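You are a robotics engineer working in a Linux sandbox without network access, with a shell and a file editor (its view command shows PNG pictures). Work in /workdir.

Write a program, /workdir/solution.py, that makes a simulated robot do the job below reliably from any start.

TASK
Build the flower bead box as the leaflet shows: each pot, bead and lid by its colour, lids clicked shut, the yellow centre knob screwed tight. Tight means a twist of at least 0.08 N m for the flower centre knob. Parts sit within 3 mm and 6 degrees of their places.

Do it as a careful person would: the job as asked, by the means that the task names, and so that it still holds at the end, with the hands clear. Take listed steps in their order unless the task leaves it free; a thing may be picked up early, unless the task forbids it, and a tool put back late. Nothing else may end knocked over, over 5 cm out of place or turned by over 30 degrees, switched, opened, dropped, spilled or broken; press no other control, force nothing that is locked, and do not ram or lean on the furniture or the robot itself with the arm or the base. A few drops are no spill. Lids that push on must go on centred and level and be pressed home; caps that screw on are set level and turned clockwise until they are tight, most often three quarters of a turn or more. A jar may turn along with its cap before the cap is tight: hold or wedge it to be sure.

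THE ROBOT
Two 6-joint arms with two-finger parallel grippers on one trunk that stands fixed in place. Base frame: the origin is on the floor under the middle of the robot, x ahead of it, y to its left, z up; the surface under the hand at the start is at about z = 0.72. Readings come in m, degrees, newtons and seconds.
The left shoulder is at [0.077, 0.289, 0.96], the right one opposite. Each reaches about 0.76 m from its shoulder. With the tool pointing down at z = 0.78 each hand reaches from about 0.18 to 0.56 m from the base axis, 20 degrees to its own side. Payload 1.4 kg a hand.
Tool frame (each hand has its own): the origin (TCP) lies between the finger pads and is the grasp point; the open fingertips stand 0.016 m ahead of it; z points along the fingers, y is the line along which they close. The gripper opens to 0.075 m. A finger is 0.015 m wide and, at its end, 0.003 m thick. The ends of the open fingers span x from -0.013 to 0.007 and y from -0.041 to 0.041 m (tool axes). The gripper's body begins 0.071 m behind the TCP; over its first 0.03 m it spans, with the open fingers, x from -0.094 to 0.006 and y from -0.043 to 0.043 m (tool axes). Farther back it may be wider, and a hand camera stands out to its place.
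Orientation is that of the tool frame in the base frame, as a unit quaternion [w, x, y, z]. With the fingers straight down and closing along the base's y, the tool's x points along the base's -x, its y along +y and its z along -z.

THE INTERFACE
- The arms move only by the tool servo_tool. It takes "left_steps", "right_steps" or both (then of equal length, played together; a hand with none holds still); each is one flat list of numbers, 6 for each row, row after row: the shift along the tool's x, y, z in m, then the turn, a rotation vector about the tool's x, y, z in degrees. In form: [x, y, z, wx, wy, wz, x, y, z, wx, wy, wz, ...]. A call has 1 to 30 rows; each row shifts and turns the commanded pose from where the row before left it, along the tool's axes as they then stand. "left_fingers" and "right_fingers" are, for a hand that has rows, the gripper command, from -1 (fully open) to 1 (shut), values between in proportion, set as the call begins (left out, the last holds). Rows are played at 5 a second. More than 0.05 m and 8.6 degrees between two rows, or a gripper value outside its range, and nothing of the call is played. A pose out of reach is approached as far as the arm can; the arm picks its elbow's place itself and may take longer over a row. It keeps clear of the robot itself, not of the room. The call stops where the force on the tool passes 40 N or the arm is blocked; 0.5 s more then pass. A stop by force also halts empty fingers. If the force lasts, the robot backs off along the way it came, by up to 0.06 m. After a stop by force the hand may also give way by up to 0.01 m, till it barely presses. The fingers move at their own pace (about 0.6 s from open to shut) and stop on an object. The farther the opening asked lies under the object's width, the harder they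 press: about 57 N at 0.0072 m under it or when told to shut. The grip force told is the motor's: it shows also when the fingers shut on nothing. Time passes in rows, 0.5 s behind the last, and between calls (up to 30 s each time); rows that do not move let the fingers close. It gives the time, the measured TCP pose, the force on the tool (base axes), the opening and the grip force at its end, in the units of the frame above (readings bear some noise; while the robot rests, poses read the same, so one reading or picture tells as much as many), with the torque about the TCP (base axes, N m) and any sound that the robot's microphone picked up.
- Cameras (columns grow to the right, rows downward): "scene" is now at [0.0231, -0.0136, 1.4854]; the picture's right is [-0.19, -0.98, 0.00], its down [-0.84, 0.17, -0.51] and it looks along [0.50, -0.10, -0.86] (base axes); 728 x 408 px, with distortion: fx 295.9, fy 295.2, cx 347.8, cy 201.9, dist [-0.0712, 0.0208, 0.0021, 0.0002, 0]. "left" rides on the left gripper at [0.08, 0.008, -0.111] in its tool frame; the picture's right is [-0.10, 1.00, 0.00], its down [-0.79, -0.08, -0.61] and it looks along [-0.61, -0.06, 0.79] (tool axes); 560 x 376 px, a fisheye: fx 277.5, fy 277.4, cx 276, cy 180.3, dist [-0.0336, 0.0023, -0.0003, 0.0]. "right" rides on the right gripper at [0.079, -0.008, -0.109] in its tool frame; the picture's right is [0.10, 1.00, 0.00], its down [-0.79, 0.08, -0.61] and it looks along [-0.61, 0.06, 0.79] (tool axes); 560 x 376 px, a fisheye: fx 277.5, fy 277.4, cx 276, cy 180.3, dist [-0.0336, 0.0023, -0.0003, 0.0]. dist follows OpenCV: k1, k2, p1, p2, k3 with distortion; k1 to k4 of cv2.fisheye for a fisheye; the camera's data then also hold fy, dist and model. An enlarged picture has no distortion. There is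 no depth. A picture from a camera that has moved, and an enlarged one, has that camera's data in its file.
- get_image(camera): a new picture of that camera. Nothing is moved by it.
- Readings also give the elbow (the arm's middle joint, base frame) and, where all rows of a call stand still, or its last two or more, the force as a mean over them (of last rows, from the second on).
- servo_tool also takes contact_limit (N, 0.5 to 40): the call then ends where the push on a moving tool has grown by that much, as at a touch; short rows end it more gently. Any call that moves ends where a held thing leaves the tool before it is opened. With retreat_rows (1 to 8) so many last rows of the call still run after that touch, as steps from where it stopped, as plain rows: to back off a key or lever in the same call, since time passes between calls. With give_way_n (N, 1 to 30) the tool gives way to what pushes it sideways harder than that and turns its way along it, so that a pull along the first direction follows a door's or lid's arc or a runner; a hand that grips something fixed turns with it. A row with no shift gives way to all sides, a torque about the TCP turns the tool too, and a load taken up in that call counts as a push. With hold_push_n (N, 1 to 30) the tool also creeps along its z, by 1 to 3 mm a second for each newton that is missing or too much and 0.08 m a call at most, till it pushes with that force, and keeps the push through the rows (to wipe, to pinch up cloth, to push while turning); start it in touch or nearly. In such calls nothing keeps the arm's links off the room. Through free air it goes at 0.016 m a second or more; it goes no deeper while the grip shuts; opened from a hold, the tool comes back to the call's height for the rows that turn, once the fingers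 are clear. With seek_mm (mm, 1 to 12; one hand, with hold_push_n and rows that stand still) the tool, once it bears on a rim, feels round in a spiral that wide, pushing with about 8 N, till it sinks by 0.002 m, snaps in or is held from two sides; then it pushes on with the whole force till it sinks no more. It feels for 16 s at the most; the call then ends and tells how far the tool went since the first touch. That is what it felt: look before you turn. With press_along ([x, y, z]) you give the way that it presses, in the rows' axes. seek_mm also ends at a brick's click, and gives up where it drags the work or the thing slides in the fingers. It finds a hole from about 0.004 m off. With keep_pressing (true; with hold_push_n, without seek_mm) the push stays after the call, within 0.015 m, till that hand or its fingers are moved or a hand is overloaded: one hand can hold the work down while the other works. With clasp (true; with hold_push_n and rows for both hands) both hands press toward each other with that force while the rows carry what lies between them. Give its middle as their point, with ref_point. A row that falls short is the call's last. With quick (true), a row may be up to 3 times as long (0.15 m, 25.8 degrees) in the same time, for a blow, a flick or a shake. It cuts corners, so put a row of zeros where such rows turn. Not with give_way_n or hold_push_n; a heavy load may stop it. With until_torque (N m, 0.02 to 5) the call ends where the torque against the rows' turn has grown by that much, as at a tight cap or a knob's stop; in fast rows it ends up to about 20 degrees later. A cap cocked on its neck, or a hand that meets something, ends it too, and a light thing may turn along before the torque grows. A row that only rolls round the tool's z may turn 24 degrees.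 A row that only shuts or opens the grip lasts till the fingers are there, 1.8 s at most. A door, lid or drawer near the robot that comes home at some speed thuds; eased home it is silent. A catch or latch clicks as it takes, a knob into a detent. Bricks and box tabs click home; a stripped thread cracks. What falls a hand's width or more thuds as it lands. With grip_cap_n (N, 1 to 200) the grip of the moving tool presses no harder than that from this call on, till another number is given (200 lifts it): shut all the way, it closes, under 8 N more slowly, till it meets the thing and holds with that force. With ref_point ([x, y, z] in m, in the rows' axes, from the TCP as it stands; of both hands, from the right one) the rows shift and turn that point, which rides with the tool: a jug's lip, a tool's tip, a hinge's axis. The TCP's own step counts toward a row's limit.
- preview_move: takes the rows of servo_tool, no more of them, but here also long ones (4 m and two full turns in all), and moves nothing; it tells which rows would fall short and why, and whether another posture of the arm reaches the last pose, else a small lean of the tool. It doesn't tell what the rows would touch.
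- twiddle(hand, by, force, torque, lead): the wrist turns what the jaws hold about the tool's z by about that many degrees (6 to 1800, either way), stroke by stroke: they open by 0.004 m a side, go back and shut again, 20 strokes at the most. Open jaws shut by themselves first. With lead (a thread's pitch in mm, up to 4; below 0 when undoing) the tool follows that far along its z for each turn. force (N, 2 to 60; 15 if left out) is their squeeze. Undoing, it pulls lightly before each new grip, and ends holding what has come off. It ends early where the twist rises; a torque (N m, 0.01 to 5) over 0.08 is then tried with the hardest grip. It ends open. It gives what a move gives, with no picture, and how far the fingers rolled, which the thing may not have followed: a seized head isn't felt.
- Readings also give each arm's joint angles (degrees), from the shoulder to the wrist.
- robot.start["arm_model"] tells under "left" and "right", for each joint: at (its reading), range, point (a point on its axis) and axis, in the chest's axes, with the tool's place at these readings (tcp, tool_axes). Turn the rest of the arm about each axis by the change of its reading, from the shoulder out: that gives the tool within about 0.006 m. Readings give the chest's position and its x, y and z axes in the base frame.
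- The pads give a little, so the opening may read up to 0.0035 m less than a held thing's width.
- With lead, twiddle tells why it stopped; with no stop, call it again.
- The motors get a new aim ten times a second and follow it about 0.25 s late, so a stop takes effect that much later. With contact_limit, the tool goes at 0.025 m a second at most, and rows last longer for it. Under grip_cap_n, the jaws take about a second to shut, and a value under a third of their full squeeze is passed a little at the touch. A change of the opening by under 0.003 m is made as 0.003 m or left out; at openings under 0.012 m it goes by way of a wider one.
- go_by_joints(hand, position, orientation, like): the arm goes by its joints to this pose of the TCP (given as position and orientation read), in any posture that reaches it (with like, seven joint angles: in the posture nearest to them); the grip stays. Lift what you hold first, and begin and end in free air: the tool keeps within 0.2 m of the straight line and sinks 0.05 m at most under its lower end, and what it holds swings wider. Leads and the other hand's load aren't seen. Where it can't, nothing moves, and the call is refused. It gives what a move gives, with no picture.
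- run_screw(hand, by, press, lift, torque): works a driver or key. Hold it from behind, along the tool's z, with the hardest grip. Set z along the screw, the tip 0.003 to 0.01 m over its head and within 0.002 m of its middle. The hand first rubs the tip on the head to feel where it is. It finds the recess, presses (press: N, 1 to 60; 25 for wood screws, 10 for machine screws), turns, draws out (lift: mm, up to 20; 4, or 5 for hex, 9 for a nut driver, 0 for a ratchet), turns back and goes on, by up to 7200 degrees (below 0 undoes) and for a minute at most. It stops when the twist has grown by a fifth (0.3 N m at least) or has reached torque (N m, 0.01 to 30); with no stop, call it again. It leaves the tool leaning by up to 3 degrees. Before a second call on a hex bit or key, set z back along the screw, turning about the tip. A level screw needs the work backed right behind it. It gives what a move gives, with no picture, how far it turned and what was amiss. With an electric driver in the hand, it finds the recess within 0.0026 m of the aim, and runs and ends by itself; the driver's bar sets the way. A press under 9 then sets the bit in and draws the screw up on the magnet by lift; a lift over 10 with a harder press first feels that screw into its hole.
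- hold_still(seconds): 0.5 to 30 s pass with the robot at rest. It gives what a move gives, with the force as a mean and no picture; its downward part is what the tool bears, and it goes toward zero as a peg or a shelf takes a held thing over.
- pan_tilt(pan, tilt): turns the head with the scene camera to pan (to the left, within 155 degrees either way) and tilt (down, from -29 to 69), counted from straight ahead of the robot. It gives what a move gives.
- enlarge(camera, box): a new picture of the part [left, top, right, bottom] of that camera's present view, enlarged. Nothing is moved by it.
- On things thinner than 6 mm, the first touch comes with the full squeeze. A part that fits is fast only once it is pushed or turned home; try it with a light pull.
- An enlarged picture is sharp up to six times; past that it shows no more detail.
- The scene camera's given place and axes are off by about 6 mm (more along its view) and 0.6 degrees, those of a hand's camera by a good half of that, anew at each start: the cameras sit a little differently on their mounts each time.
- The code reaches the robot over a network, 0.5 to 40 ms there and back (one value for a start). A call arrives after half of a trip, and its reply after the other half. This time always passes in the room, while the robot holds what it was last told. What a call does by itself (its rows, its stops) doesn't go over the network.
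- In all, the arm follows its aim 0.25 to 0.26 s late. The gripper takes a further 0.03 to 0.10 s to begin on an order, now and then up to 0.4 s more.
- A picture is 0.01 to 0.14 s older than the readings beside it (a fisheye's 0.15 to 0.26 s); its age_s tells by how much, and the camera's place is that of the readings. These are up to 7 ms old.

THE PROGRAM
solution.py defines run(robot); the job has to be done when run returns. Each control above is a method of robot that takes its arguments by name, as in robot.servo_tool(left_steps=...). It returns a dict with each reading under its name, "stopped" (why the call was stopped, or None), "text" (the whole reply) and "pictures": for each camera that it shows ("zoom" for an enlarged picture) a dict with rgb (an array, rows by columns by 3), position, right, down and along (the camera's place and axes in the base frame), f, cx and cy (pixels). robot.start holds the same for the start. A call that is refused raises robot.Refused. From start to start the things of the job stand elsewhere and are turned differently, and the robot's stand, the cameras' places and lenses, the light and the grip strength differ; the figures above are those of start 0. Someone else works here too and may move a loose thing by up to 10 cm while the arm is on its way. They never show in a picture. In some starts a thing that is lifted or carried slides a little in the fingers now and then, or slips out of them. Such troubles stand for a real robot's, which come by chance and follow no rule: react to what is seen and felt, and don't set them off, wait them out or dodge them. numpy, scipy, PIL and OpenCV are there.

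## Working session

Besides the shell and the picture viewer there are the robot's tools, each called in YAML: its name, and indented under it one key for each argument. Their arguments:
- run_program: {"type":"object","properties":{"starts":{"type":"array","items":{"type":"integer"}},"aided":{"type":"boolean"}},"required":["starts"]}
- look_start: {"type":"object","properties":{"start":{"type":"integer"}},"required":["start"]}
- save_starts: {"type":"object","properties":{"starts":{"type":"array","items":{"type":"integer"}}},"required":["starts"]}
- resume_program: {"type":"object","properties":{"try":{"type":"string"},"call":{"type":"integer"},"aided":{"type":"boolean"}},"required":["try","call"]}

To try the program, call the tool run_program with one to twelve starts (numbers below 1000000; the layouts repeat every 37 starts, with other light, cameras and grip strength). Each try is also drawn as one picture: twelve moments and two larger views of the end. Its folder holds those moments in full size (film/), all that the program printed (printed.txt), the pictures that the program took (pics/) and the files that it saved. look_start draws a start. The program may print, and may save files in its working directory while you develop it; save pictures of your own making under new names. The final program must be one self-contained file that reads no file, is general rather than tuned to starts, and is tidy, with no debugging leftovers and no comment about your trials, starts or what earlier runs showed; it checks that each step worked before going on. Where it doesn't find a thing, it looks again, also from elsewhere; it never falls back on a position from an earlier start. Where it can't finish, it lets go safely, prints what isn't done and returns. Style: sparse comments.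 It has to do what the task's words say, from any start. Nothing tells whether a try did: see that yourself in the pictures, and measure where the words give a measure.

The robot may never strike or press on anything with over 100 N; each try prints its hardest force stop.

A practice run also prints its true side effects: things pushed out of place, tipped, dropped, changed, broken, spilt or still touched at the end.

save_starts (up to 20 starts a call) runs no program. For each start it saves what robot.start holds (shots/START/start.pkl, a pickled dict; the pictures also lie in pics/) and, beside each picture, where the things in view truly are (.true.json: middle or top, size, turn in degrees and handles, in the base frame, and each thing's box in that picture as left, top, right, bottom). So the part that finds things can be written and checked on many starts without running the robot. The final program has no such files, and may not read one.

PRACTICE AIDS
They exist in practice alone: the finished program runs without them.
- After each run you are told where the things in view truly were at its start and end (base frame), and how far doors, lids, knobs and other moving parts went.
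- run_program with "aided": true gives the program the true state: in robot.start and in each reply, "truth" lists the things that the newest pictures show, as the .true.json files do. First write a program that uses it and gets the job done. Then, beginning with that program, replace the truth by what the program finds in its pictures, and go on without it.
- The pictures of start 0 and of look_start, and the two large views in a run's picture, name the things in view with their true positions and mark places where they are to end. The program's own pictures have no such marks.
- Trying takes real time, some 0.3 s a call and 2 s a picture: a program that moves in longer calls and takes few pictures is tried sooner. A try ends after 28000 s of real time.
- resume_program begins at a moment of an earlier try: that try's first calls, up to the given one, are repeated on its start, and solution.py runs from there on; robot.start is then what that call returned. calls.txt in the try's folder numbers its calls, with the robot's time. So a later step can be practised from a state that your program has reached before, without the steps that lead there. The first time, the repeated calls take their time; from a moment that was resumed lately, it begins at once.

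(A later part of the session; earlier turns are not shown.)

View /workdir/runs/030_start124/film.png

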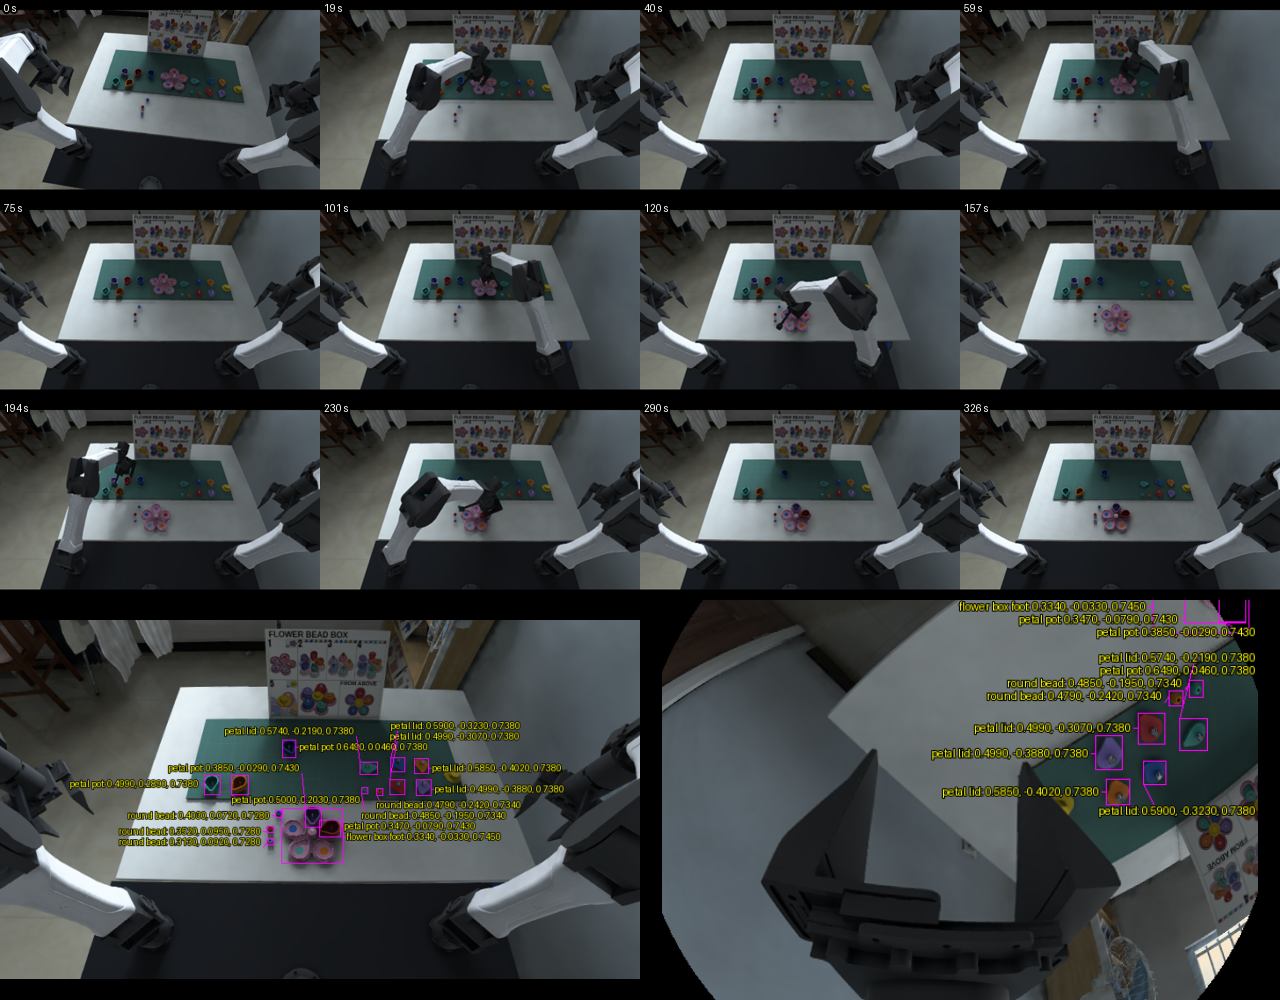

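```bash
cd /workdir && wc -l src/*.py && cat build.py && cat drv3.py && cat src/60_plan.py
```

```text
  125 src/10_geom.py
  122 src/20_shapes.py
  208 src/30_picture.py
  324 src/40_arm.py
  186 src/50_scene.py
  162 src/60_plan.py
  289 src/70_job.py
  328 src/80_steps.py
 1744 total
import glob,sys
src='\n\n'.join(open(f).read() for f in sorted(glob.glob('/workdir/src/*.py')))
if len(sys.argv)>1 and sys.argv[1]=='final':
    src=''.join(l for l in src.splitlines(True) if not l.rstrip().endswith('#D'))
else:
    src+='\n\n'+open('/workdir/dbg.py').read()+(open(sys.argv[1]).read() if len(sys.argv)>1 else '')
open('/workdir/solution.py','w').write(src); compile(src,'s','exec'); print(len(src.splitlines()),'lines')

RESUME = None
STRIP = False
T0 = time.time()
def strip_test(job):
    log('STRIP TEST')
    centre = origin(job.foot.pose @ HOME["knob"])
    arm = min(job.arms, key=lambda arm: apart(origin(arm.pose), centre))
    first, last = job.plan.sweep(arm, centre)
    yaw = job.regrip(arm, first)
    for k in range(22):
        arm.follow(job.arc(arm, yaw - 4 * k, yaw - 4 * k - 4), 0.038, push=14)
        arm.play([arm.aim] * 4)
        log("  strip", arm.q[5].round(1), (arm.aim - arm.q)[5].round(2), arm.reply[arm.hand + "_moment"][2], arm.reply[arm.hand + "_wrist_force"])
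    arm.play([arm.q] * 2, 52 * MM)
    arm.move(raised(arm.pose, 0.03), 0.01)
    job.gauge(arm)
def run(robot):
    robot = Counted(robot)
    job = restore(robot, RESUME) if RESUME else Job(robot)
    try:
        job.build()
        print("The box is built.")
        if STRIP and int(origin(job.foot.pose)[1] * 1e6) % 2: strip_test(job)
    except (Trouble, robot.Refused) as trouble:
        print("Stopped: %s. Not done: %s." % (trouble, job.undone()[:1]))
    except Exception:
        print(traceback.format_exc()[-900:]); log(traceback.format_exc())
    finally:
        log('END real', round(time.time() - T0), 'cpu', round(time.process_time()))
        job.let_go()
# ---------------------------------------------------------------- grips and routes

LEANS = (-28, -14, 0, 12, 24, 35)
CARRY = 0.79  # what is carried stays above this height
TIP_UP = 65  # degrees by which a lying bead is turned up


class Grips:
    """Ways to hold a kind of part: tool poses in the part's frame."""

    def __init__(self, ways, height, lowest, leans=LEANS, shallow=0.0):
        styles = ((18 * MM, 0, 0), (9 * MM, shallow, 5))  # spare opening, height and cost: the second is for tight spots
        rows = [(*way, lean, *style) for way in ways for lean in leans for style in styles]
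        self.yaw, x, self.width, cost, self.lean, self.spare, higher, extra = np.array(rows).T
        poses = tool((x, 0, height), self.yaw, self.lean) @ shift(0.5 * MM)
        bottom = apply(poses, finger(0, 1))[..., 2].min(1) - higher
        self.poses = poses @ shift(z=np.maximum((bottom - lowest) / np.cos(np.radians(self.lean)), -15 * MM))
        self.gap, self.cost = np.minimum(self.width + self.spare, OPEN), cost + extra
        self.points = np.array([hand_points(g) for g in self.gap])


def round_ways(width, step, first=0):
    return [(a, 0, width, 0) for a in np.arange(first, 360, step)]


GRIPS = {
    "pot": Grips([(side + a, 0, 46 * MM, abs(a) / 30) for side in (0, 180) for a in (-27, -10.5, 0, 10.5, 27)]
                 + [(a, -6 * MM, 58 * MM, 1.5) for a in (-90, 90)], 17 * MM, 10.5 * MM),
    "lid": Grips(round_ways(14 * MM, 45, 22.5), 16 * MM, 10 * MM),
    "bead": Grips(round_ways(18.7 * MM, 15), 0, -4.5 * MM, (-35, *LEANS), 2 * MM),
    "lying": Grips(round_ways(18.7 * MM, 180), 0, -4.5 * MM, (-30, -15, 0, 18, 35), 3 * MM),
    "knob": Grips(round_ways(30 * MM, 36), 12 * MM, 6 * MM),
    "foot": Grips(round_ways(24 * MM, 15), 30 * MM, 22 * MM),
}
KNOB_GRIP = GRIPS["knob"].poses[GRIPS["knob"].lean == 0][0]


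class Planner:
    def __init__(self, table, arms):
        self.table, self.arms = table, arms
        self.site = None  # where the foot is about to go
        self.whim, self.dice = 0, np.random.default_rng(1)  # after a failure, other ways get a chance

    def effort(self, arm, poses, points, excepted=None, push=0):
        """How awkward each tool pose is; infinite where it is out of reach or hits something."""
        q = arm.joints(poses)
        higher = arm.joints(above(poses, np.maximum(0.825 - poses[..., 2, 3], 0.045)))
        room = np.minimum(arm.room(q), arm.room(higher) + 3)
        cost = np.where(room > 5, (np.maximum(24 - room, 0) / 9) ** 2 + ((180 - tilt_of(poses)) / 20) ** 2, np.inf)
        cost += np.nan_to_num(np.maximum(arm.bend + 60 - q[..., 2], 0) / 16) ** 2  # a straight elbow wanders
        ok = np.isfinite(cost)
        if not ok.any():
            return cost
        points = np.broadcast_to(points, cost.shape + points.shape[-2:])[ok]
        hand = apply(poses[ok], points)
        clear = np.minimum(arm.plate_room(q[ok], points) + 2 * MM, self.table.back - 0.012 - hand[..., 0].max(1))
        if push:
            cost[ok] += 8 * (off_plate(apply(arm.forward(q[ok] + arm.bearing(q[ok], push)), points)) < 0)
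        if excepted is not None:
            floor = np.where(self.table.off_mat(hand) < 2 * MM, MAT, TABLE)
            height = hand[..., 2] - floor
            clear = np.minimum(clear, np.where(points[..., 2] > 0, 2.4 * height, height - 5 * MM).min(1))
            for part, T in self.table.others(*excepted):
                near = (apart(hand, origin(T)) < RADIUS[part.kind] + 0.015) & (hand[..., 2] < T[2, 3] + 0.065)
                distance = np.ones(near.shape)
                distance[near] = part.shape.distance(T, hand[near])
                clear = np.minimum(clear, distance.min(1))
        cost[ok] += np.where(clear > 2 * MM, (np.maximum(10 * MM - clear, 0) / (4 * MM)) ** 2, np.inf)
        return cost + self.whim * self.dice.random(cost.shape)

    def holding(self, arm, part, poses, check=True, push=0):
        """The effort for each of the part's poses and each grip."""
        grips = GRIPS[part.stance]
        return grips.cost / 2 + self.effort(arm, np.reshape(poses, (-1, 1, 4, 4)) @ grips.poses, grips.points,
                                            [part] if check else None, push)

    def obstacle(self, part):
        """A loose neighbour that leaves no way to take the part, if there is one."""
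        grips = GRIPS[part.stance]
        loose = [other for other, _ in self.table.others(part, self.table.foot) if other.fitted is None]
        near = [None] + sorted(loose, key=lambda other: apart(origin(other.pose), origin(part.pose)))[:4]
        for n, other in enumerate(near):
            costs = [self.effort(arm, part.frame @ grips.poses, grips.points, [part, *near[:n + 1]]) for arm in self.arms]
            if np.isfinite(costs).any():
                return other

    def free_spots(self, part):
        """Level places with room round them, for each arm the handiest first."""
        table = self.table
        grid = np.stack(np.meshgrid(np.arange(0.25, 0.52, 0.015), np.arange(-0.45, 0.451, 0.015)), -1).reshape(-1, 2)
        room = np.full(len(grid), 0.06)
        for other, T in table.others(part) + [(table.foot, self.site)] * (self.site is not None and part.kind != "foot"):
            room = np.minimum(room, apart(grid, origin(T)) - RADIUS[other.kind] - RADIUS[part.kind])
        ok = (np.abs(table.off_mat(grid)) > RADIUS[part.kind] + 0.018) & (room > 0.025)
        ok &= np.abs(grid[:, 1] - table.mat_centre[1]) < 0.5
        spots = []
        for arm in self.arms:
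            cost = np.where(ok, np.abs(apart(grid, arm.base) - 0.35) + 0.25 * apart(grid, origin(part.pose))
                            + 2 * (0.06 - room) + np.maximum(0.28 - grid[:, 0], 0), np.inf)
            for _ in range(3):
                if np.isfinite(cost.min()):
                    p = grid[cost.argmin()]
                    spots.append(shift(*p, table.surface(p) + REST[part.stance]))
                    cost[apart(grid, p) < 0.06] = np.inf
        if not spots:
            raise Trouble("no room for the %s" % part)
        return np.array(spots)

    def spots_for(self, part, away_from=None):
        spots = self.free_spots(part)
        if away_from is not None:
            distance = apart(origin(spots), origin(away_from.pose))
            spots = spots[distance >= min(0.14, distance.max())]
        return (spots[:, None] @ turn("z", np.arange(0, 360, 30))).reshape(-1, 4, 4)

    def route(self, part, goals, fine):
        """The next leg: (arm, grip, pose to bring the part to, whether that is a goal)."""
        grips = GRIPS[part.stance]
        take = [self.holding(arm, part, part.frame)[0] for arm in self.arms]
        entry = raised(goals, 22 * MM * (fine and part.kind == "bead"))
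        give = [self.holding(arm, part, entry, push=28 * (fine and part.kind == "lid")) for arm in self.arms]
        if fine and part.kind == "knob":
            swings = [len(self.sweep(arm, origin(goals[0]))) for arm in self.arms]
            give = [np.where((grips.lean == 0) & (n > 16), cost + (60 - n) / 5, np.inf) for n, cost in zip(swings, give)]
        best = np.inf, None
        for arm, a, b in zip(self.arms, take, give):
            goal, grip = np.unravel_index((a + b).argmin(), b.shape)
            best = min(best, ((a + b).min(), (arm, grip, goals[goal], True)), key=lambda item: item[0])
        if best[0] > 5 + self.whim:
            yaws = turn("z", np.arange(0, 360, 60 if part.stance in ("bead", "knob", "foot") else 15))
            for spot in self.free_spots(part):
                stage = [self.holding(arm, part, spot @ yaws, False) for arm in self.arms]
                onward = np.min([(s + g.min(0)).min(1) for s, g in zip(stage, give)], 0)
                for arm, a, s in zip(self.arms, take, stage):
                    total = 4 + a + s + onward[:, None]
                    i, grip = np.unravel_index(total.argmin(), total.shape)
                    best = min(best, (total.min(), (arm, grip, spot @ yaws[i], False)), key=lambda item: item[0])
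        if not np.isfinite(best[0]):
            raise Trouble("no way to bring the %s" % part)
        log("route", part, best[0], best[1][0].hand, "grip", grips.yaw[best[1][1]], grips.lean[best[1][1]], origin(best[1][2]), yaw_of(best[1][2]), best[1][3])  #D
        return best[1]

    def sweep(self, arm, centre):
        """The hand's yaws, in clockwise order, through which it can turn the knob."""
        yaws = np.degrees(np.arctan2(*(centre - arm.base)[1::-1])) + np.arange(124, -125, -4)
        poses = shift(*centre) @ turn("z", yaws) @ KNOB_GRIP
        ok = np.isfinite(self.effort(arm, poses, hand_points(52 * MM))) & (arm.room(arm.joints(poses)) > 10)
        runs = [list(run) for good, run in itertools.groupby(range(len(yaws)), ok.item) if good]
        return yaws[max(runs, key=len, default=[])]

    def views(self, arm, point, ways, distance=0.26):
        """Tool poses from which the hand camera sees a point; for each roll the nearest lean that works."""
        ahead = np.degrees(np.arctan2(*(point - arm.base)[1::-1]))
        sight = origin(arm.lens_mount) + np.array([-0.42, 0, 0.91]) * distance
        found = []
        for roll, wish in ways:
            leans = np.array(sorted(range(-25, 41, 5), key=lambda lean: abs(lean - wish)))
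            poses = tool(point, ahead + roll, leans) @ shift(*-sight)
            poses = raised(poses, np.maximum(CARRY + 0.02 + 0.1 * distance - poses[:, 2, 3], 0))
            good = np.isfinite(self.effort(arm, poses, hand_points(OPEN))) & (arm.room(arm.joints(poses)) > 10)
            found += list(poses[good][:1])
        return found
```

```bash
cd /workdir && cat src/70_job.py
```

```text
# ---------------------------------------------------------------- looking and handling

SQUEEZE = {"pot": 25, "lid": 200, "bead": 20, "knob": 20, "foot": 45}
SPREAD = {"foot": 1.0, "pot": 2.0, "lid": 3.0, "knob": 3.0}  # how roughly a sighting calibrates
YAWS = {"bead": (0,), "knob": range(0, 36, 6)}
ANY_TILT = (0.02, 0.02, 0.02, 20, 20, 20)
BEAD_POSES = [np.eye(4)] + [turn("z", a) @ turn("y", b) for b in (30, 60, 90) for a in range(0, 360 if b < 90 else 180, 12)]


class Worker:
    def __init__(self, robot):
        self.robot = robot
        self.arms = [Arm(robot, "left"), Arm(robot, "right")]
        self.table = Table(robot)
        self.plan = Planner(self.table, self.arms)
        self.foot = self.table.foot

    def park(self, arm):
        spot = tool((0.26, 0.49 * arm.side, 0.97), 43 * arm.side)
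        if np.linalg.norm(origin(arm.pose) - origin(spot)) > 0.04:
            arm.travel(spot, 0.86)

    def use(self, arm):
        for other in self.arms:
            if other is not arm:
                self.park(other)

    def survey(self):
        self.use(None)
        pictures = self.table.overview()
        if not self.table.find_foot(pictures):
            raise Trouble("the foot is not in view")
        found = self.table.find_loose(pictures)
        for part, T in self.table.others(self.foot):
            if part.fitted is None and T[0, 3] > HIDDEN and apart(origin(T), origin(self.foot.pose)) > 0.085:
                part.pose = None
        for part, T in found.items():
            part.put(T, True)

    def scan(self, x, y):
        """Looks for missing parts with a hand camera, as where the plate hides the table."""
        arm = self.arms[int(y < 0)]
        self.use(arm)
        arm.travel(tool((x, y, 0.905), 0, -25 if x < 0.35 else 10), 0.86, gap=OPEN)
        picture = arm.look()
        arm.white = picture.white = picture.grey() if x < 0.35 else arm.white
        for part, T in self.table.find_loose([picture]).items():
            if part.pose is None:
                part.put(T)

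    def search(self, part):
        for x, y in itertools.product((0.29, 0.46), (0.13, -0.13, 0.36, -0.36)):
            if part.pose is None:
                self.scan(x, y)
        if part.pose is None:
            raise Trouble("the %s is not to be found" % part)

    def calibrate(self, arm, ways):
        """Views the foot from several sides. The views count only if it stood still meanwhile."""
        self.use(arm)
        before, seen = self.foot.pose, []
        for view in self.plan.views(arm, origin(before), ways):
            arm.travel(view, 0.835, gap=OPEN)
            picture = self.table.block(arm.look(origin(before), 0.125), self.foot)
            T, quality = self.table.spot_foot(picture)
            show("calibration", picture, np.eye(4) if T is None else T, quality)  #D
            if quality > 0.7:
                seen.append(arm.sighting(T))
        self.survey()
        if apart(origin(before), origin(self.foot.pose)) > 4 * MM or abs(yaw_of(inv(before) @ self.foot.pose)) > 3:
            raise Trouble("the foot has moved")
        if len(seen) < 2:
            raise Trouble("the %s hand does not see the foot" % arm.hand)
        arm.learn(seen, self.foot.pose[2, 3], self.foot.mark, self.foot.surveyed, SPREAD["foot"])

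    def find(self, picture, part, guess, reach, depth, sure=0.8):
        """Fits a part near a guess, first as it is expected to stand, then otherwise."""
        shape = self.table.assembly() if part is self.foot else part.shape
        best = picture.locate(shape, guess, reach, depth, YAWS.get(part.kind, (-4, 0, 4)), slack=ANY_TILT)
        if best[1] < sure and part.kind == "bead":
            return better(best, picture.locate(shape, guess, reach, 0.04, slack=ANY_TILT, poses=BEAD_POSES))
        if best[1] < min(sure, 0.72):
            return better(best, picture.locate(shape, guess, max(reach, 10 * MM), 0.04, (-9, 0, 9), 9, ANY_TILT))
        return best

    def sight(self, arm, part, near=False):
        """Measures a loose part with the hand camera."""
        reach = 5 * MM if near else 18 * MM
        picture = self.table.block(arm.look(origin(part.pose), RADIUS[part.kind] + reach), part)
        T, quality = self.find(picture, part, part.pose, reach, 0.015 if near else 0.04)
        show(str(part), picture, T, quality)  #D
        if quality < 0.62 or picture.share(part.colour, apply(T, part.shape.skin)) < 0.3:
            if part is not self.foot:
                part.pose = None
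            raise Trouble("the %s is not where it was" % part)
        if apart(origin(T), origin(part.pose)) > 14 * MM:
            part.put(T)
        part.pose, height = T, float(self.table.surface(origin(T)))
        if part.kind == "bead":
            part.pose = picture.slide(T, height + REST[part.stance], 1.2 * MM)
            log("  slid", origin(part.pose) * 1e3)  #D
        elif not near and abs(T[2, 3] - height) < 6 * MM and tilt_of(T) < 5:
            part.pose = arm.learn([arm.sighting(T)], height, part.mark, part.surveyed, SPREAD[part.kind])

    def check_grip(self, arm, picture=None, weight=1.0):
        """Measures how the part sits in the fingers. Unless it has slid, its distance and turn are averaged."""
        part, guess = arm.load, arm.pose @ arm.held
        if arm.gap < arm.width / 2:
            raise Trouble("the %s has left the fingers" % part)
        picture = picture or arm.look(origin(guess), RADIUS[part.kind] + 6 * MM)
        T, quality = self.find(picture, part, guess, 4 * MM, 0.012, 0.5 if part.kind == "bead" else 0.8)
        show("held %s" % part, picture, T, quality)  #D
        if quality < 0.5:
            raise Trouble("the %s is not seen in the fingers" % part)
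        ray, step, turned = unit(origin(T) - picture.eye), origin(T) - origin(guess), rotvec(T @ inv(guess))
        steady = np.linalg.norm(np.cross(ray, step)) < 0.9 * MM and abs(ray @ step) < 4.5 * MM
        arm.trust = arm.trust * steady + weight
        back = 1 - weight / arm.trust
        log("  in hand moved along", ray @ step * 1e3, "across", np.linalg.norm(np.cross(ray, step)) * 1e3, turned.round(1), "trust", arm.trust, "gap", arm.gap * 1e3)  #D
        T = placed(spin(-back * turned * (np.linalg.norm(turned) < 4)) @ T, origin(T) - back * ray * (ray @ step))
        arm.held = inv(arm.pose) @ T
        if arm.stance != "lying" and abs((arm.grip @ arm.held)[2, 2]) < np.cos(np.radians(22)):
            raise Trouble("the %s has turned in the fingers" % part)

    def gauge(self, arm, near=None, weight=1.0):
        """Measures the foot, and the part held over it, in one picture."""
        near = origin(arm.pose) if near is None else near
        picture = arm.look(0.6 * near + 0.4 * origin(self.foot.pose), 72 * MM)
        if arm.load:
            self.check_grip(arm, picture, weight)
            picture.blockers += [b @ inv(arm.pose @ arm.held) for b in arm.load.shape.bodies]
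        shape = self.table.assembly()
        T, quality = picture.locate(shape, self.foot.pose, 8 * MM, 0.015, (-2, 0, 2))
        if quality < 0.65:
            yaws = range(-15, 16, 3) if self.table.knob.fitted is None else range(-60, 12, 3)
            T, quality = better((T, quality), picture.locate(shape, self.foot.pose, 20 * MM, 0.03, yaws))
        show("foot", picture, T, quality)  #D
        if quality < 0.55:
            raise Trouble("the foot is not where it was")
        self.foot.pose = T
        return picture

    def floor(self, arm):
        """The least height of the tool on its way."""
        if not arm.load:
            return CARRY + 0.025
        hang = arm.pose[2, 3] - apply(arm.pose @ arm.held, arm.load.shape.corners)[:, 2].min()
        return CARRY + hang + 0.025 * (arm.load is self.foot)

    def pick(self, arm, part, grip):
        """Takes the part up; gives False if it lies otherwise than the grip was planned for."""
        stance, planned = part.stance, part.frame
        grips, step = GRIPS[stance], REPEAT[stance]
        spare = grips.spare[grip]

        def frame():
            yaw = (yaw_of(part.frame) - yaw_of(planned) + step / 2) % step - step / 2
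            return placed(planned @ turn("z", yaw), origin(part.pose))

        self.use(arm)
        arm.travel(above(planned @ grips.poses[grip], 0.05), self.floor(arm), gap=max(grips.gap[grip], 40 * MM))
        self.sight(arm, part)
        if part.stance != stance or apart(origin(frame()), origin(planned)) > 0.015 \
                or abs(yaw_of(inv(planned) @ frame())) > 20:
            return False
        goal = frame() @ grips.poses[grip]
        arm.move(above(goal, 0.028), gap=grips.gap[grip])
        arm.settle(above(goal, 0.028), within=spare / 6, tilt=2, depth=3 * MM, tries=4)
        arm.move(raised(goal, 6 * MM), 0.01)
        arm.settle(raised(goal, 4 * MM), within=spare / 7, tilt=2, depth=2.5 * MM, tries=3)
        self.sight(arm, part, True)
        if part.stance != stance:
            return False
        arm.settle(frame() @ grips.poses[grip], within=1.2 * MM, tilt=1.5, tries=6)
        arm.held, arm.grip, arm.stance, arm.spare = inv(arm.pose) @ part.pose, grips.poses[grip], stance, spare
        arm.held[1, 3], arm.trust = inv(arm.grip)[1, 3], 0.7
        arm.shut(SQUEEZE[part.kind])
        part.put(part.pose)
        if abs(arm.gap - grips.width[grip]) > 5 * MM:
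            raise Trouble("the fingers did not close on the %s" % part)
        arm.load, arm.width = part, arm.gap
        arm.move(above(arm.pose, 0.045 if part is self.foot else 0.022), 0.008)
        self.check_grip(arm)
        return True

    def release(self, arm, by=12 * MM):
        arm.load.put(arm.pose @ arm.held)
        arm.load = None
        arm.set_gap(arm.gap + min(by, arm.spare))
        arm.move(above(arm.pose, 0.04), 0.01)

    def carrying(self, arm, target):
        """The tool pose that puts the held part at a pose; a round part may be turned."""
        if arm.stance == "lying":
            return target @ arm.grip @ shift(*origin(inv(arm.grip)) - origin(arm.held))
        if arm.stance in ("bead", "knob"):
            held = arm.held @ turn("x", 180 * ((arm.grip @ arm.held)[2, 2] < 0))
            return target @ turn("z", yaw_of(arm.grip) - yaw_of(inv(held))) @ inv(held)
        return target @ inv(arm.held)

    def set_down(self, arm, target, sure=True):
        """Lowers the held part until it stands and lets go. Unless sure of the grip, it goes by feel."""
        arm.travel(raised(self.carrying(arm, target), 0.03), self.floor(arm), 0.025)
        if sure:
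            self.check_grip(arm)
        goal, point = self.carrying(arm, target), origin(arm.held)
        for height in [7] if sure else [20, 13, 7]:
            arm.move(raised(goal, height * MM), 0.008)
        arm.settle(raised(goal, 4 * MM), point, 3 * MM, 1.0, 1.2 * MM, 5 if sure else 2)
        friction = arm.stick.copy()
        for height in (1 * MM, -2 * MM, -4 * MM):
            if not arm.settle(raised(goal, height), point, 5 * MM, 3.0, 1.0 * MM, 2):
                break
        arm.stick = friction
        height = (apply(arm.pose, point) - apply(goal, point))[2]
        log("  down", height * 1e3)  #D
        if sure and height > 7 * MM:
            raise Trouble("something lies where the %s was to go" % arm.load)
        arm.play([arm.q])
        self.release(arm)

    def put_away(self, arm):
        """Sets what the hand holds on a free spot."""
        part = arm.load
        if abs((arm.grip @ arm.held)[2, 2]) < np.cos(np.radians(15)):
            arm.held = placed(inv(arm.grip), origin(arm.held))
        for height in (0, 3 * MM, 6 * MM):
            targets = raised(self.plan.spots_for(part), height)
            cost = self.plan.effort(arm, self.carrying(arm, targets), hand_points(arm.gap + arm.spare), [part])
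            if np.isfinite(cost.min()):
                return self.set_down(arm, targets[cost.argmin()], False)
        raise Trouble("no room for the %s" % part)

    def set_aside(self, part, away_from=None):
        goals = functools.partial(self.plan.spots_for, part, away_from)
        self.set_down(*self.bring(part, goals, False, away_from is None))

    def bring(self, part, goals, fine, make_room=True):
        """Takes a part, by way of a free spot if need be; gives the arm that holds it and its goal."""
        for _ in range(8):
            self.search(part)
            obstacle = make_room and self.plan.obstacle(part)
            if obstacle:
                self.set_aside(obstacle, part)
                continue
            lying = part.stance == "lying" and fine
            if lying:  # tipped most of the way, a bead falls on its flat end
                wanted = raised(self.plan.spots_for(part), 0.5 * MM)
                wanted = np.vstack([wanted @ turn("y", a) for a in (-TIP_UP, TIP_UP)])
            else:
                wanted = goals()
            arm, grip, target, final = self.plan.route(part, wanted, fine and not lying)
            if self.pick(arm, part, grip):
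                if final and not lying:
                    return arm, target
                self.set_down(arm, target)
        raise Trouble("the %s does not come within reach" % part)

    def look_below(self, arm, part, guess):
        """Looks for a part that has left the fingers where it would have landed."""
        part.put(guess)
        over_foot = apart(origin(guess), origin(self.foot.pose)) < RADIUS["foot"]
        drop = guess[2, 3] - self.table.surface(origin(guess)) - REST[part.stance] - over_foot * PERCH[part.kind]
        guess = raised(guess, -max(drop, 0))
        picture = arm.look(origin(guess), RADIUS[part.kind] + 0.03)
        T, quality = self.find(picture, part, guess, 25 * MM, 0.08)
        show("lost %s" % part, picture, T, quality)  #D
        part.pose = T if quality > 0.6 else None

    def recover(self):
        """Frees both hands and looks at the table anew."""
        reply = self.robot.hold_still(seconds=1.5)
        for arm in self.arms:
            arm.read(reply)
        for arm in self.arms:
            lost = arm.load if arm.load and arm.gap < arm.width / 2 else None
            if lost:
                arm.load, guess = None, arm.pose @ arm.held
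            if not arm.load and arm.pose[2, 3] < CARRY + 0.02:
                arm.set_gap(arm.gap + 5 * MM)
            arm.regain()
            if arm.pose[2, 3] < CARRY + 0.02:
                arm.move(above(arm.pose, 0.035), 0.01)
            if lost and lost is not self.foot:
                arm.set_gap(OPEN)
                self.look_below(arm, lost, guess)
            if arm.load:
                self.put_away(arm)
        self.survey()
```

```bash
cd /workdir && cat src/80_steps.py
```

```text
# ---------------------------------------------------------------- the leaflet's steps

# Heights above a part's place, in mm: where it first meets the foot, how far it is lowered, and how far it must get.
ENTRY = {"pot": (6.5, 0.5, 4.5), "bead": (19.0, 12.0, 15.5), "lid": (5.8, 2.5, 4.6), "knob": (9.0, 6.0, 8.4)}
PLAY = {"pot": 0.9 * MM, "bead": 1.0 * MM, "lid": 0.75 * MM, "knob": 0.75 * MM}  # how far out of line it may enter
TWIST = 0.18  # N m beyond the wrist's own friction; 0.08 is tight


def seated(part, off, slack=1):
    """Whether a pose, relative to the part's place, counts as in place."""
    aside, height, tilt, yaw = np.array([apart(origin(off), (0, 0)) / MM, abs(off[2, 3]) / MM,
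                                         90 - abs(90 - tilt_of(off)), abs(yaw_of(off))]) / slack
    if part.kind == "bead":
        return aside < 3 and height < 3 and tilt < 15
    return aside < 2.6 and height < (3 if part.kind == "lid" else 2) and tilt < 2.5 and (yaw < 5 or part.kind == "knob")


class Job(Worker):
    def __init__(self, robot):
        super().__init__(robot)
        self.site = None  # where the foot was stood
        self.clicked = set()
        self.askew = self.tight = False  # the knob

    def prepare(self):
        self.survey()
        for arm in self.arms:
            if not arm.sightings:
                self.scan(0.29, 0.13 * arm.side)
                if not arm.find_fingertips():
                    raise Trouble("the fingertips are not seen")
                self.calibrate(arm, ((0, 10), (45, 15), (90, 0), (0, 30), (-45, 5), (-85, 10)))

    def place_foot(self):
        """Stands the foot where both hands reach all its seats, clear of the mat's edge."""
        table = self.table
        x = min(0.335, table.front - 0.098) if table.front > 0.385 else table.front + 0.068

        def in_the_way(y):
            return [part for part, T in sorted(table.others(self.foot), key=lambda item: -item[1][0, 3])
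                    if apart(origin(T), (x, y)) < 0.112 + RADIUS[part.kind] or T[0, 3] < HIDDEN - 0.01]

        def trouble_at(y):
            swing = max(len(self.plan.sweep(arm, np.array([x + 0.015, y, MAT + HOME["knob"]]))) for arm in self.arms)
            return len(in_the_way(y)) + 20 * abs(y) + 3 * (swing < 40)

        y = min(np.arange(-0.03, 0.031, 0.01), key=trouble_at)
        self.plan.site = site = shift(x, y, table.surface((x, y)))
        for part in in_the_way(y):
            self.set_aside(part)
        if apart(origin(self.foot.pose), (x, y)) > 0.015:
            yaws = 72 * np.floor(yaw_of(self.foot.pose) / 72) + np.array([0, 72])
            self.set_down(*self.bring(self.foot, lambda: site @ turn("z", yaws), False))
            self.survey()
        if apart(origin(self.foot.pose), (x, y)) > 0.025:
            raise Trouble("the foot does not stand in its place")
        for arm in self.arms[::-1]:
            self.calibrate(arm, ((80, 0), (0, -10), (-80, 0)))
        self.site, self.plan.site = site, None

    def measure(self, picture, part, home):
        """The part's pose in the picture relative to a place on the foot, and how well it fits there."""
        place = self.foot.pose @ home
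        T, quality = picture.locate(part.shape, place, 3 * MM, 0.012, YAWS.get(part.kind, (-2, 2)))
        show("fitted %s" % part, picture, T, quality)  #D
        if part.kind == "bead":
            T = picture.slide(T, place[2, 3])
        return inv(place) @ T, quality

    def check_pot(self, picture, pot):
        place = self.table.where(pot)
        T, quality = picture.locate(pot.shape, place, 3 * MM, 0, (-2, 2), slack=(2e-3, 2e-3, 3e-5, 0.05, 0.05, 2))
        show("seated %s" % pot, picture, T, quality)  #D
        if quality < 0.66:
            pot.fitted, pot.pose = None, place
            raise Trouble("the %s has left its seat" % pot)

    def line_up(self, arm, spun, height, aside):
        """Brings the held part to hang just over its place; gives the tool's pose with the part in place."""
        part = arm.load

        def goal(over):
            return self.carrying(arm, raised(self.foot.pose @ part.home, over) @ turn("z", spun)) @ shift(aside)

        def underside():
            return origin(arm.held) - inv(arm.pose)[:3, 2] * REST[part.kind]

        arm.travel(goal(height + 0.02), self.floor(arm), 0.025)
        picture = self.gauge(arm)
        if part.kind in ("bead", "lid"):
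            self.check_pot(picture, self.table.parts["pot", part.colour])
        arm.move(goal(height + 5 * MM), 0.008)
        for tries in range(6):
            arm.settle(goal(height), underside(), PLAY[part.kind] * 0.65, 1.2, 1.0 * MM, 8)
            self.gauge(arm, weight=0.3)
            miss = apply(goal(height), underside()) - apply(arm.pose, underside())
            log("  miss", miss * 1e3, rotvec(goal(0) @ inv(arm.pose)).round(1))  #D
            worst = max(np.hypot(*miss[:2]) / PLAY[part.kind], abs(miss[2]) / (2 * MM),
                        tilt_of(goal(0) @ inv(arm.pose)) / (4 if part.kind == "bead" else 2))
            if worst < 1 + 0.1 * tries:
                return goal(0), underside()
            if tries % 2:
                arm.anchor()
        raise Trouble("the %s does not line up" % part)

    def insert(self, arm, spun):
        """Lowers the held part into its place in short steps, keeping in line."""
        part = arm.load
        entry, end, needed = np.array(ENTRY[part.kind]) * MM
        for aside in np.array([0, 1.1, -1.1]) * PLAY[part.kind]:  # its distance from the camera is the least sure
            goal, point = self.line_up(arm, spun, entry + (3.5 if part.kind == "bead" else 2.5) * MM, aside)
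            friction = arm.stick.copy()
            for height in np.linspace(entry, end, int((entry - end) / (2.5 * MM)) + 2):
                arm.settle(raised(goal, height), point, 0.7 * MM, 2.0, 1.0 * MM, 3)
                if (apply(arm.pose, point) - apply(goal, point))[2] > height + 3 * MM:
                    break
            if (apply(arm.pose, point) - apply(goal, point))[2] > needed - MM:
                arm.push(3)
            arm.stick = friction
            self.gauge(arm, weight=0.3)
            off = origin(inv(self.foot.pose @ part.home) @ arm.pose @ arm.held)
            log("  sunk", off * 1e3, "by arm", (apply(arm.pose, point) - apply(goal, point)) * 1e3)  #D
            if off[2] < needed and np.hypot(*off[:2]) < 3 * MM:
                return
            arm.move(raised(arm.pose, 0.02), 0.008)
        raise Trouble("the %s does not go in" % part)

    def click(self, arm):
        """Sets the held lid on and pushes, harder and harder, until it is heard to snap in."""
        lid, before = arm.load, arm.snaps
        for _ in range(3):
            self.insert(arm, 0)
            try:
                for force in range(10, 35, 3):
                    if arm.snaps == before and lid not in self.clicked:
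                        arm.push(force)
                        log("  press", force, arm.reply[arm.hand + "_wrist_force"], origin(inv(self.foot.pose @ lid.home) @ arm.pose @ arm.held) * 1e3)  #D
                arm.play([arm.q] * 2)
            except Trouble:
                if arm.snaps == before:
                    raise
                arm.set_gap(arm.gap + 12 * MM)
                arm.regain()
            if arm.snaps > before or lid in self.clicked:
                return self.clicked.add(lid)
            arm.move(raised(arm.pose, 0.02), 0.008)
        raise Trouble("the %s does not click" % lid)

    def inspect(self, arm, part, from_here=True):
        """Checks from up to three sides that the part sits in its place."""
        place = origin(self.foot.pose @ part.home)
        views = self.plan.views(arm, place + [0, 0, 0.02], ((0, -20), (70, -10), (-70, -10)), 0.15)[:2]
        for view in [None] * (from_here or not views) + views:
            if view is not None:
                self.use(arm)
                arm.travel(view, CARRY + 0.025, gap=OPEN)
            picture = self.gauge(arm, place)
            off, quality = self.measure(picture, part, part.home)
            log("FITTED", part, quality, (origin(off) * 1e3).round(2), rotvec(off).round(1))  #D
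            if quality > 0.55 and seated(part, off):
                part.fitted = part.home
                return True
        T, quality = self.find(picture, part, self.foot.pose @ part.home, 18 * MM, 0.04)
        part.pose = T if quality > 0.55 else None
        return False

    def fit(self, part):
        def goals():
            return self.foot.pose @ part.home @ turn("z", np.arange(0, 360, 15 if part.kind == "bead" else 360))

        near = part.pose is not None and apart(origin(part.pose), origin(goals()[0])) < 8 * MM
        if near and (part.kind != "lid" or part in self.clicked):
            if self.inspect(self.arms[int(part.pose[1, 3] < 0)], part, False):
                return
        arm, target = self.bring(part, goals, True)
        if part.kind == "lid":
            self.click(arm)
        else:
            self.insert(arm, yaw_of(inv(goals()[0]) @ target) if part.kind == "bead" else 0)
        self.release(arm, 4.5 * MM if part.kind == "bead" else 12 * MM)
        if not self.inspect(arm, part):
            raise Trouble("the %s does not sit in its place" % part)

    def swing(self, arm):
        yaws = self.plan.sweep(arm, origin(self.foot.pose @ self.table.knob.home))
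        if len(yaws) < 12:
            raise Trouble("no room to turn the knob")
        return yaws[0], yaws[-1]

    def start_knob(self):
        """Sets the knob on the stud and gives it a first turn; gives the arm that holds it."""
        knob = self.table.knob
        arm, _ = self.bring(knob, lambda: self.foot.pose @ knob.home @ turn("z", np.arange(0, 360, 12)), True)
        first, last = self.swing(arm)
        self.insert(arm, first - 10 - yaw_of(self.foot.pose) - yaw_of(arm.grip) + yaw_of(KNOB_GRIP))
        knob.fitted, arm.load = inv(self.foot.pose) @ arm.pose @ arm.held, None
        arm.follow(self.arc(arm, first - 10, last), 0.035, push=5)
        return arm

    def arc(self, arm, start, end, over=0.0):
        centre = origin(self.foot.pose @ shift(z=self.table.knob.fitted[2, 3] + over))
        return arm.joints(shift(*centre) @ turn("z", np.linspace(start, end, int(abs(start - end) / 3) + 2)) @ KNOB_GRIP)

    def regrip(self, arm, first):
        """Opens, turns the hand back, measures the knob and takes it again; gives the hand's yaw."""
        knob = self.table.knob
        if apart(origin(arm.pose), origin(self.foot.pose)) < 0.01 and arm.pose[2, 3] < self.foot.pose[2, 3] + 0.075:
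            arm.ease(52 * MM)
            now = first - (first - yaw_of(arm.pose @ inv(KNOB_GRIP)) + 30) % 360 + 30
            arm.follow(np.vstack([arm.q, self.arc(arm, now, first - 15, 4 * MM)]), 0.038)
            arm.anchor()
        else:
            self.use(arm)
            arm.travel(arm.true(self.arc(arm, first - 15, first - 15, 0.03)[0]), CARRY + 0.04, gap=52 * MM)
        picture = self.gauge(arm)
        on_axis = shift(z=knob.fitted[2, 3])
        off, quality = self.measure(picture, knob, on_axis)
        log("KNOB", quality, origin(on_axis @ off) * 1e3, tilt_of(off), yaw_of(self.foot.pose))  #D
        if quality < 0.55 or apart(origin(off), (0, 0)) > 3 * MM or tilt_of(off) > 4:
            if self.askew:  # seen twice: only then is it safe to lift
                knob.fitted, knob.pose = None, self.foot.pose @ on_axis @ off
            self.askew = not self.askew
            raise Trouble("the knob does not sit on the stud")
        self.askew = False
        knob.fitted = on_axis @ shift(z=off[2, 3]) @ turn("z", yaw_of(off))
        yaw = first - (first - yaw_of(self.foot.pose @ knob.fitted)) % 36
        goal = arm.true(self.arc(arm, yaw, yaw)[0])
        arm.move(raised(goal, 1.5 * MM), 0.03)
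        arm.settle(raised(goal, MM), within=1.6 * MM, tilt=2, tries=5)
        arm.shut(SQUEEZE["knob"])
        if abs(arm.gap - 30.5 * MM) > 4 * MM:
            raise Trouble("the fingers did not close on the knob")
        return yaw

    def stroke(self, arm, start, end, step, push, idle):
        """Turns the knob in steps until the twist rises over the idle one; tells whether it did."""
        stops = np.linspace(start, end, int((start - end) / step) + 2)
        for start, end in zip(stops, stops[1:]):
            arm.follow(self.arc(arm, start, end), 0.038, push=push)
            twist = arm.reply[arm.hand + "_moment"][2]
            log("  turn", arm.q[5].round(), (arm.aim - arm.q)[5].round(2), twist, arm.reply[arm.hand + "_wrist_force"])  #D
            if twist - np.median(idle) > TWIST:
                arm.play([arm.aim] * 5)
                log("  again", (arm.aim - arm.q)[5].round(2), arm.reply[arm.hand + "_moment"][2], np.median(idle))  #D
                if arm.reply[arm.hand + "_moment"][2] - np.median(idle) > 0.85 * TWIST:
                    return True
            elif twist - np.median(idle) < TWIST / 2.5:
                idle.append(twist)
        return False

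    def screw_knob(self):
        """Turns the knob down stroke by stroke, pressing harder if it does not sink or the foot turns along."""
        knob = self.table.knob
        if knob.fitted is None:
            arm = self.start_knob()
        else:
            arm = max(self.arms, key=lambda arm: len(self.plan.sweep(arm, origin(self.table.where(knob)))))
        first, last = self.swing(arm)
        idle, heights, push, turned = [0.07], [], 5, 0
        for _ in range(30):
            heading = yaw_of(self.foot.pose)
            yaw = self.regrip(arm, first)
            heights.append(knob.fitted[2, 3] - HOME["knob"])
            low = heights[-1] < 1.3 * MM
            stalled = not low and turned > 400 and heights[0] - heights[-1] < 0.5 * MM
            turned += yaw - last
            if stalled or abs(wrap(heading - yaw_of(self.foot.pose))) > 4:
                push = min(push + 3, 14)
            if self.stroke(arm, yaw, last, 10 if low else 100, push, idle) and low:
                arm.ease(52 * MM)
                arm.move(raised(arm.pose, 0.03), 0.01)
                self.tight = self.inspect(arm, knob)
                if self.tight:
                    return
                raise Trouble("the knob does not sit in its place")
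        raise Trouble("the knob does not get tight")

    def undone(self):
        """What is left of the job, in the leaflet's order."""
        parts = [self.table.parts[kind, colour] for kind in ("pot", "bead", "lid") for colour in COLOURS]
        bare = all(part.fitted is None for part in parts)
        astray = self.site is None or bare and apart(origin(self.foot.pose), origin(self.site)) > 0.03
        return ([("finding the parts", self.prepare)] * (not all(arm.sightings for arm in self.arms))
                + [("the foot", self.place_foot)] * bool(astray)
                + [("the %s" % part, functools.partial(self.fit, part)) for part in parts if part.fitted is None]
                + [("the knob", self.screw_knob)] * (not self.tight))

    def build(self):
        failures, upset = collections.Counter(), False
        while self.undone():
            name, step = self.undone()[0]
            log("STEP", name, "real", round(time.time() - T0), "cpu", round(time.process_time()))  #D
            try:
                self.plan.whim = 1.5 * max(failures[name] - 1, 0)
                if upset:
                    self.recover()
                else:
                    step()
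                    checkpoint(self, name.replace(" ", ""))  #D
                upset = False
            except Trouble as trouble:
                print("Trouble with %s: %s" % (name, trouble))
                log("TROUBLE", trouble)  #D
                failures[name] += 1
                upset = True
                if failures[name] > 7:
                    raise

    def let_go(self):
        """Leaves nothing in the hands and draws them back."""
        for arm in self.arms:
            for action in (arm.regain, lambda: arm.load and self.put_away(arm),
                           lambda: arm.set_gap(arm.gap + 12 * MM), lambda: self.park(arm)):
                try:
                    action()
                except (Trouble, self.robot.Refused):
                    pass


def run(robot):
    job = Job(robot)
    try:
        job.build()
        print("The box is built.")
    except (Trouble, robot.Refused) as trouble:
        print("Stopped: %s. Not done: %s." % (trouble, ", ".join(name for name, _ in job.undone())))
    finally:
        job.let_go()
```

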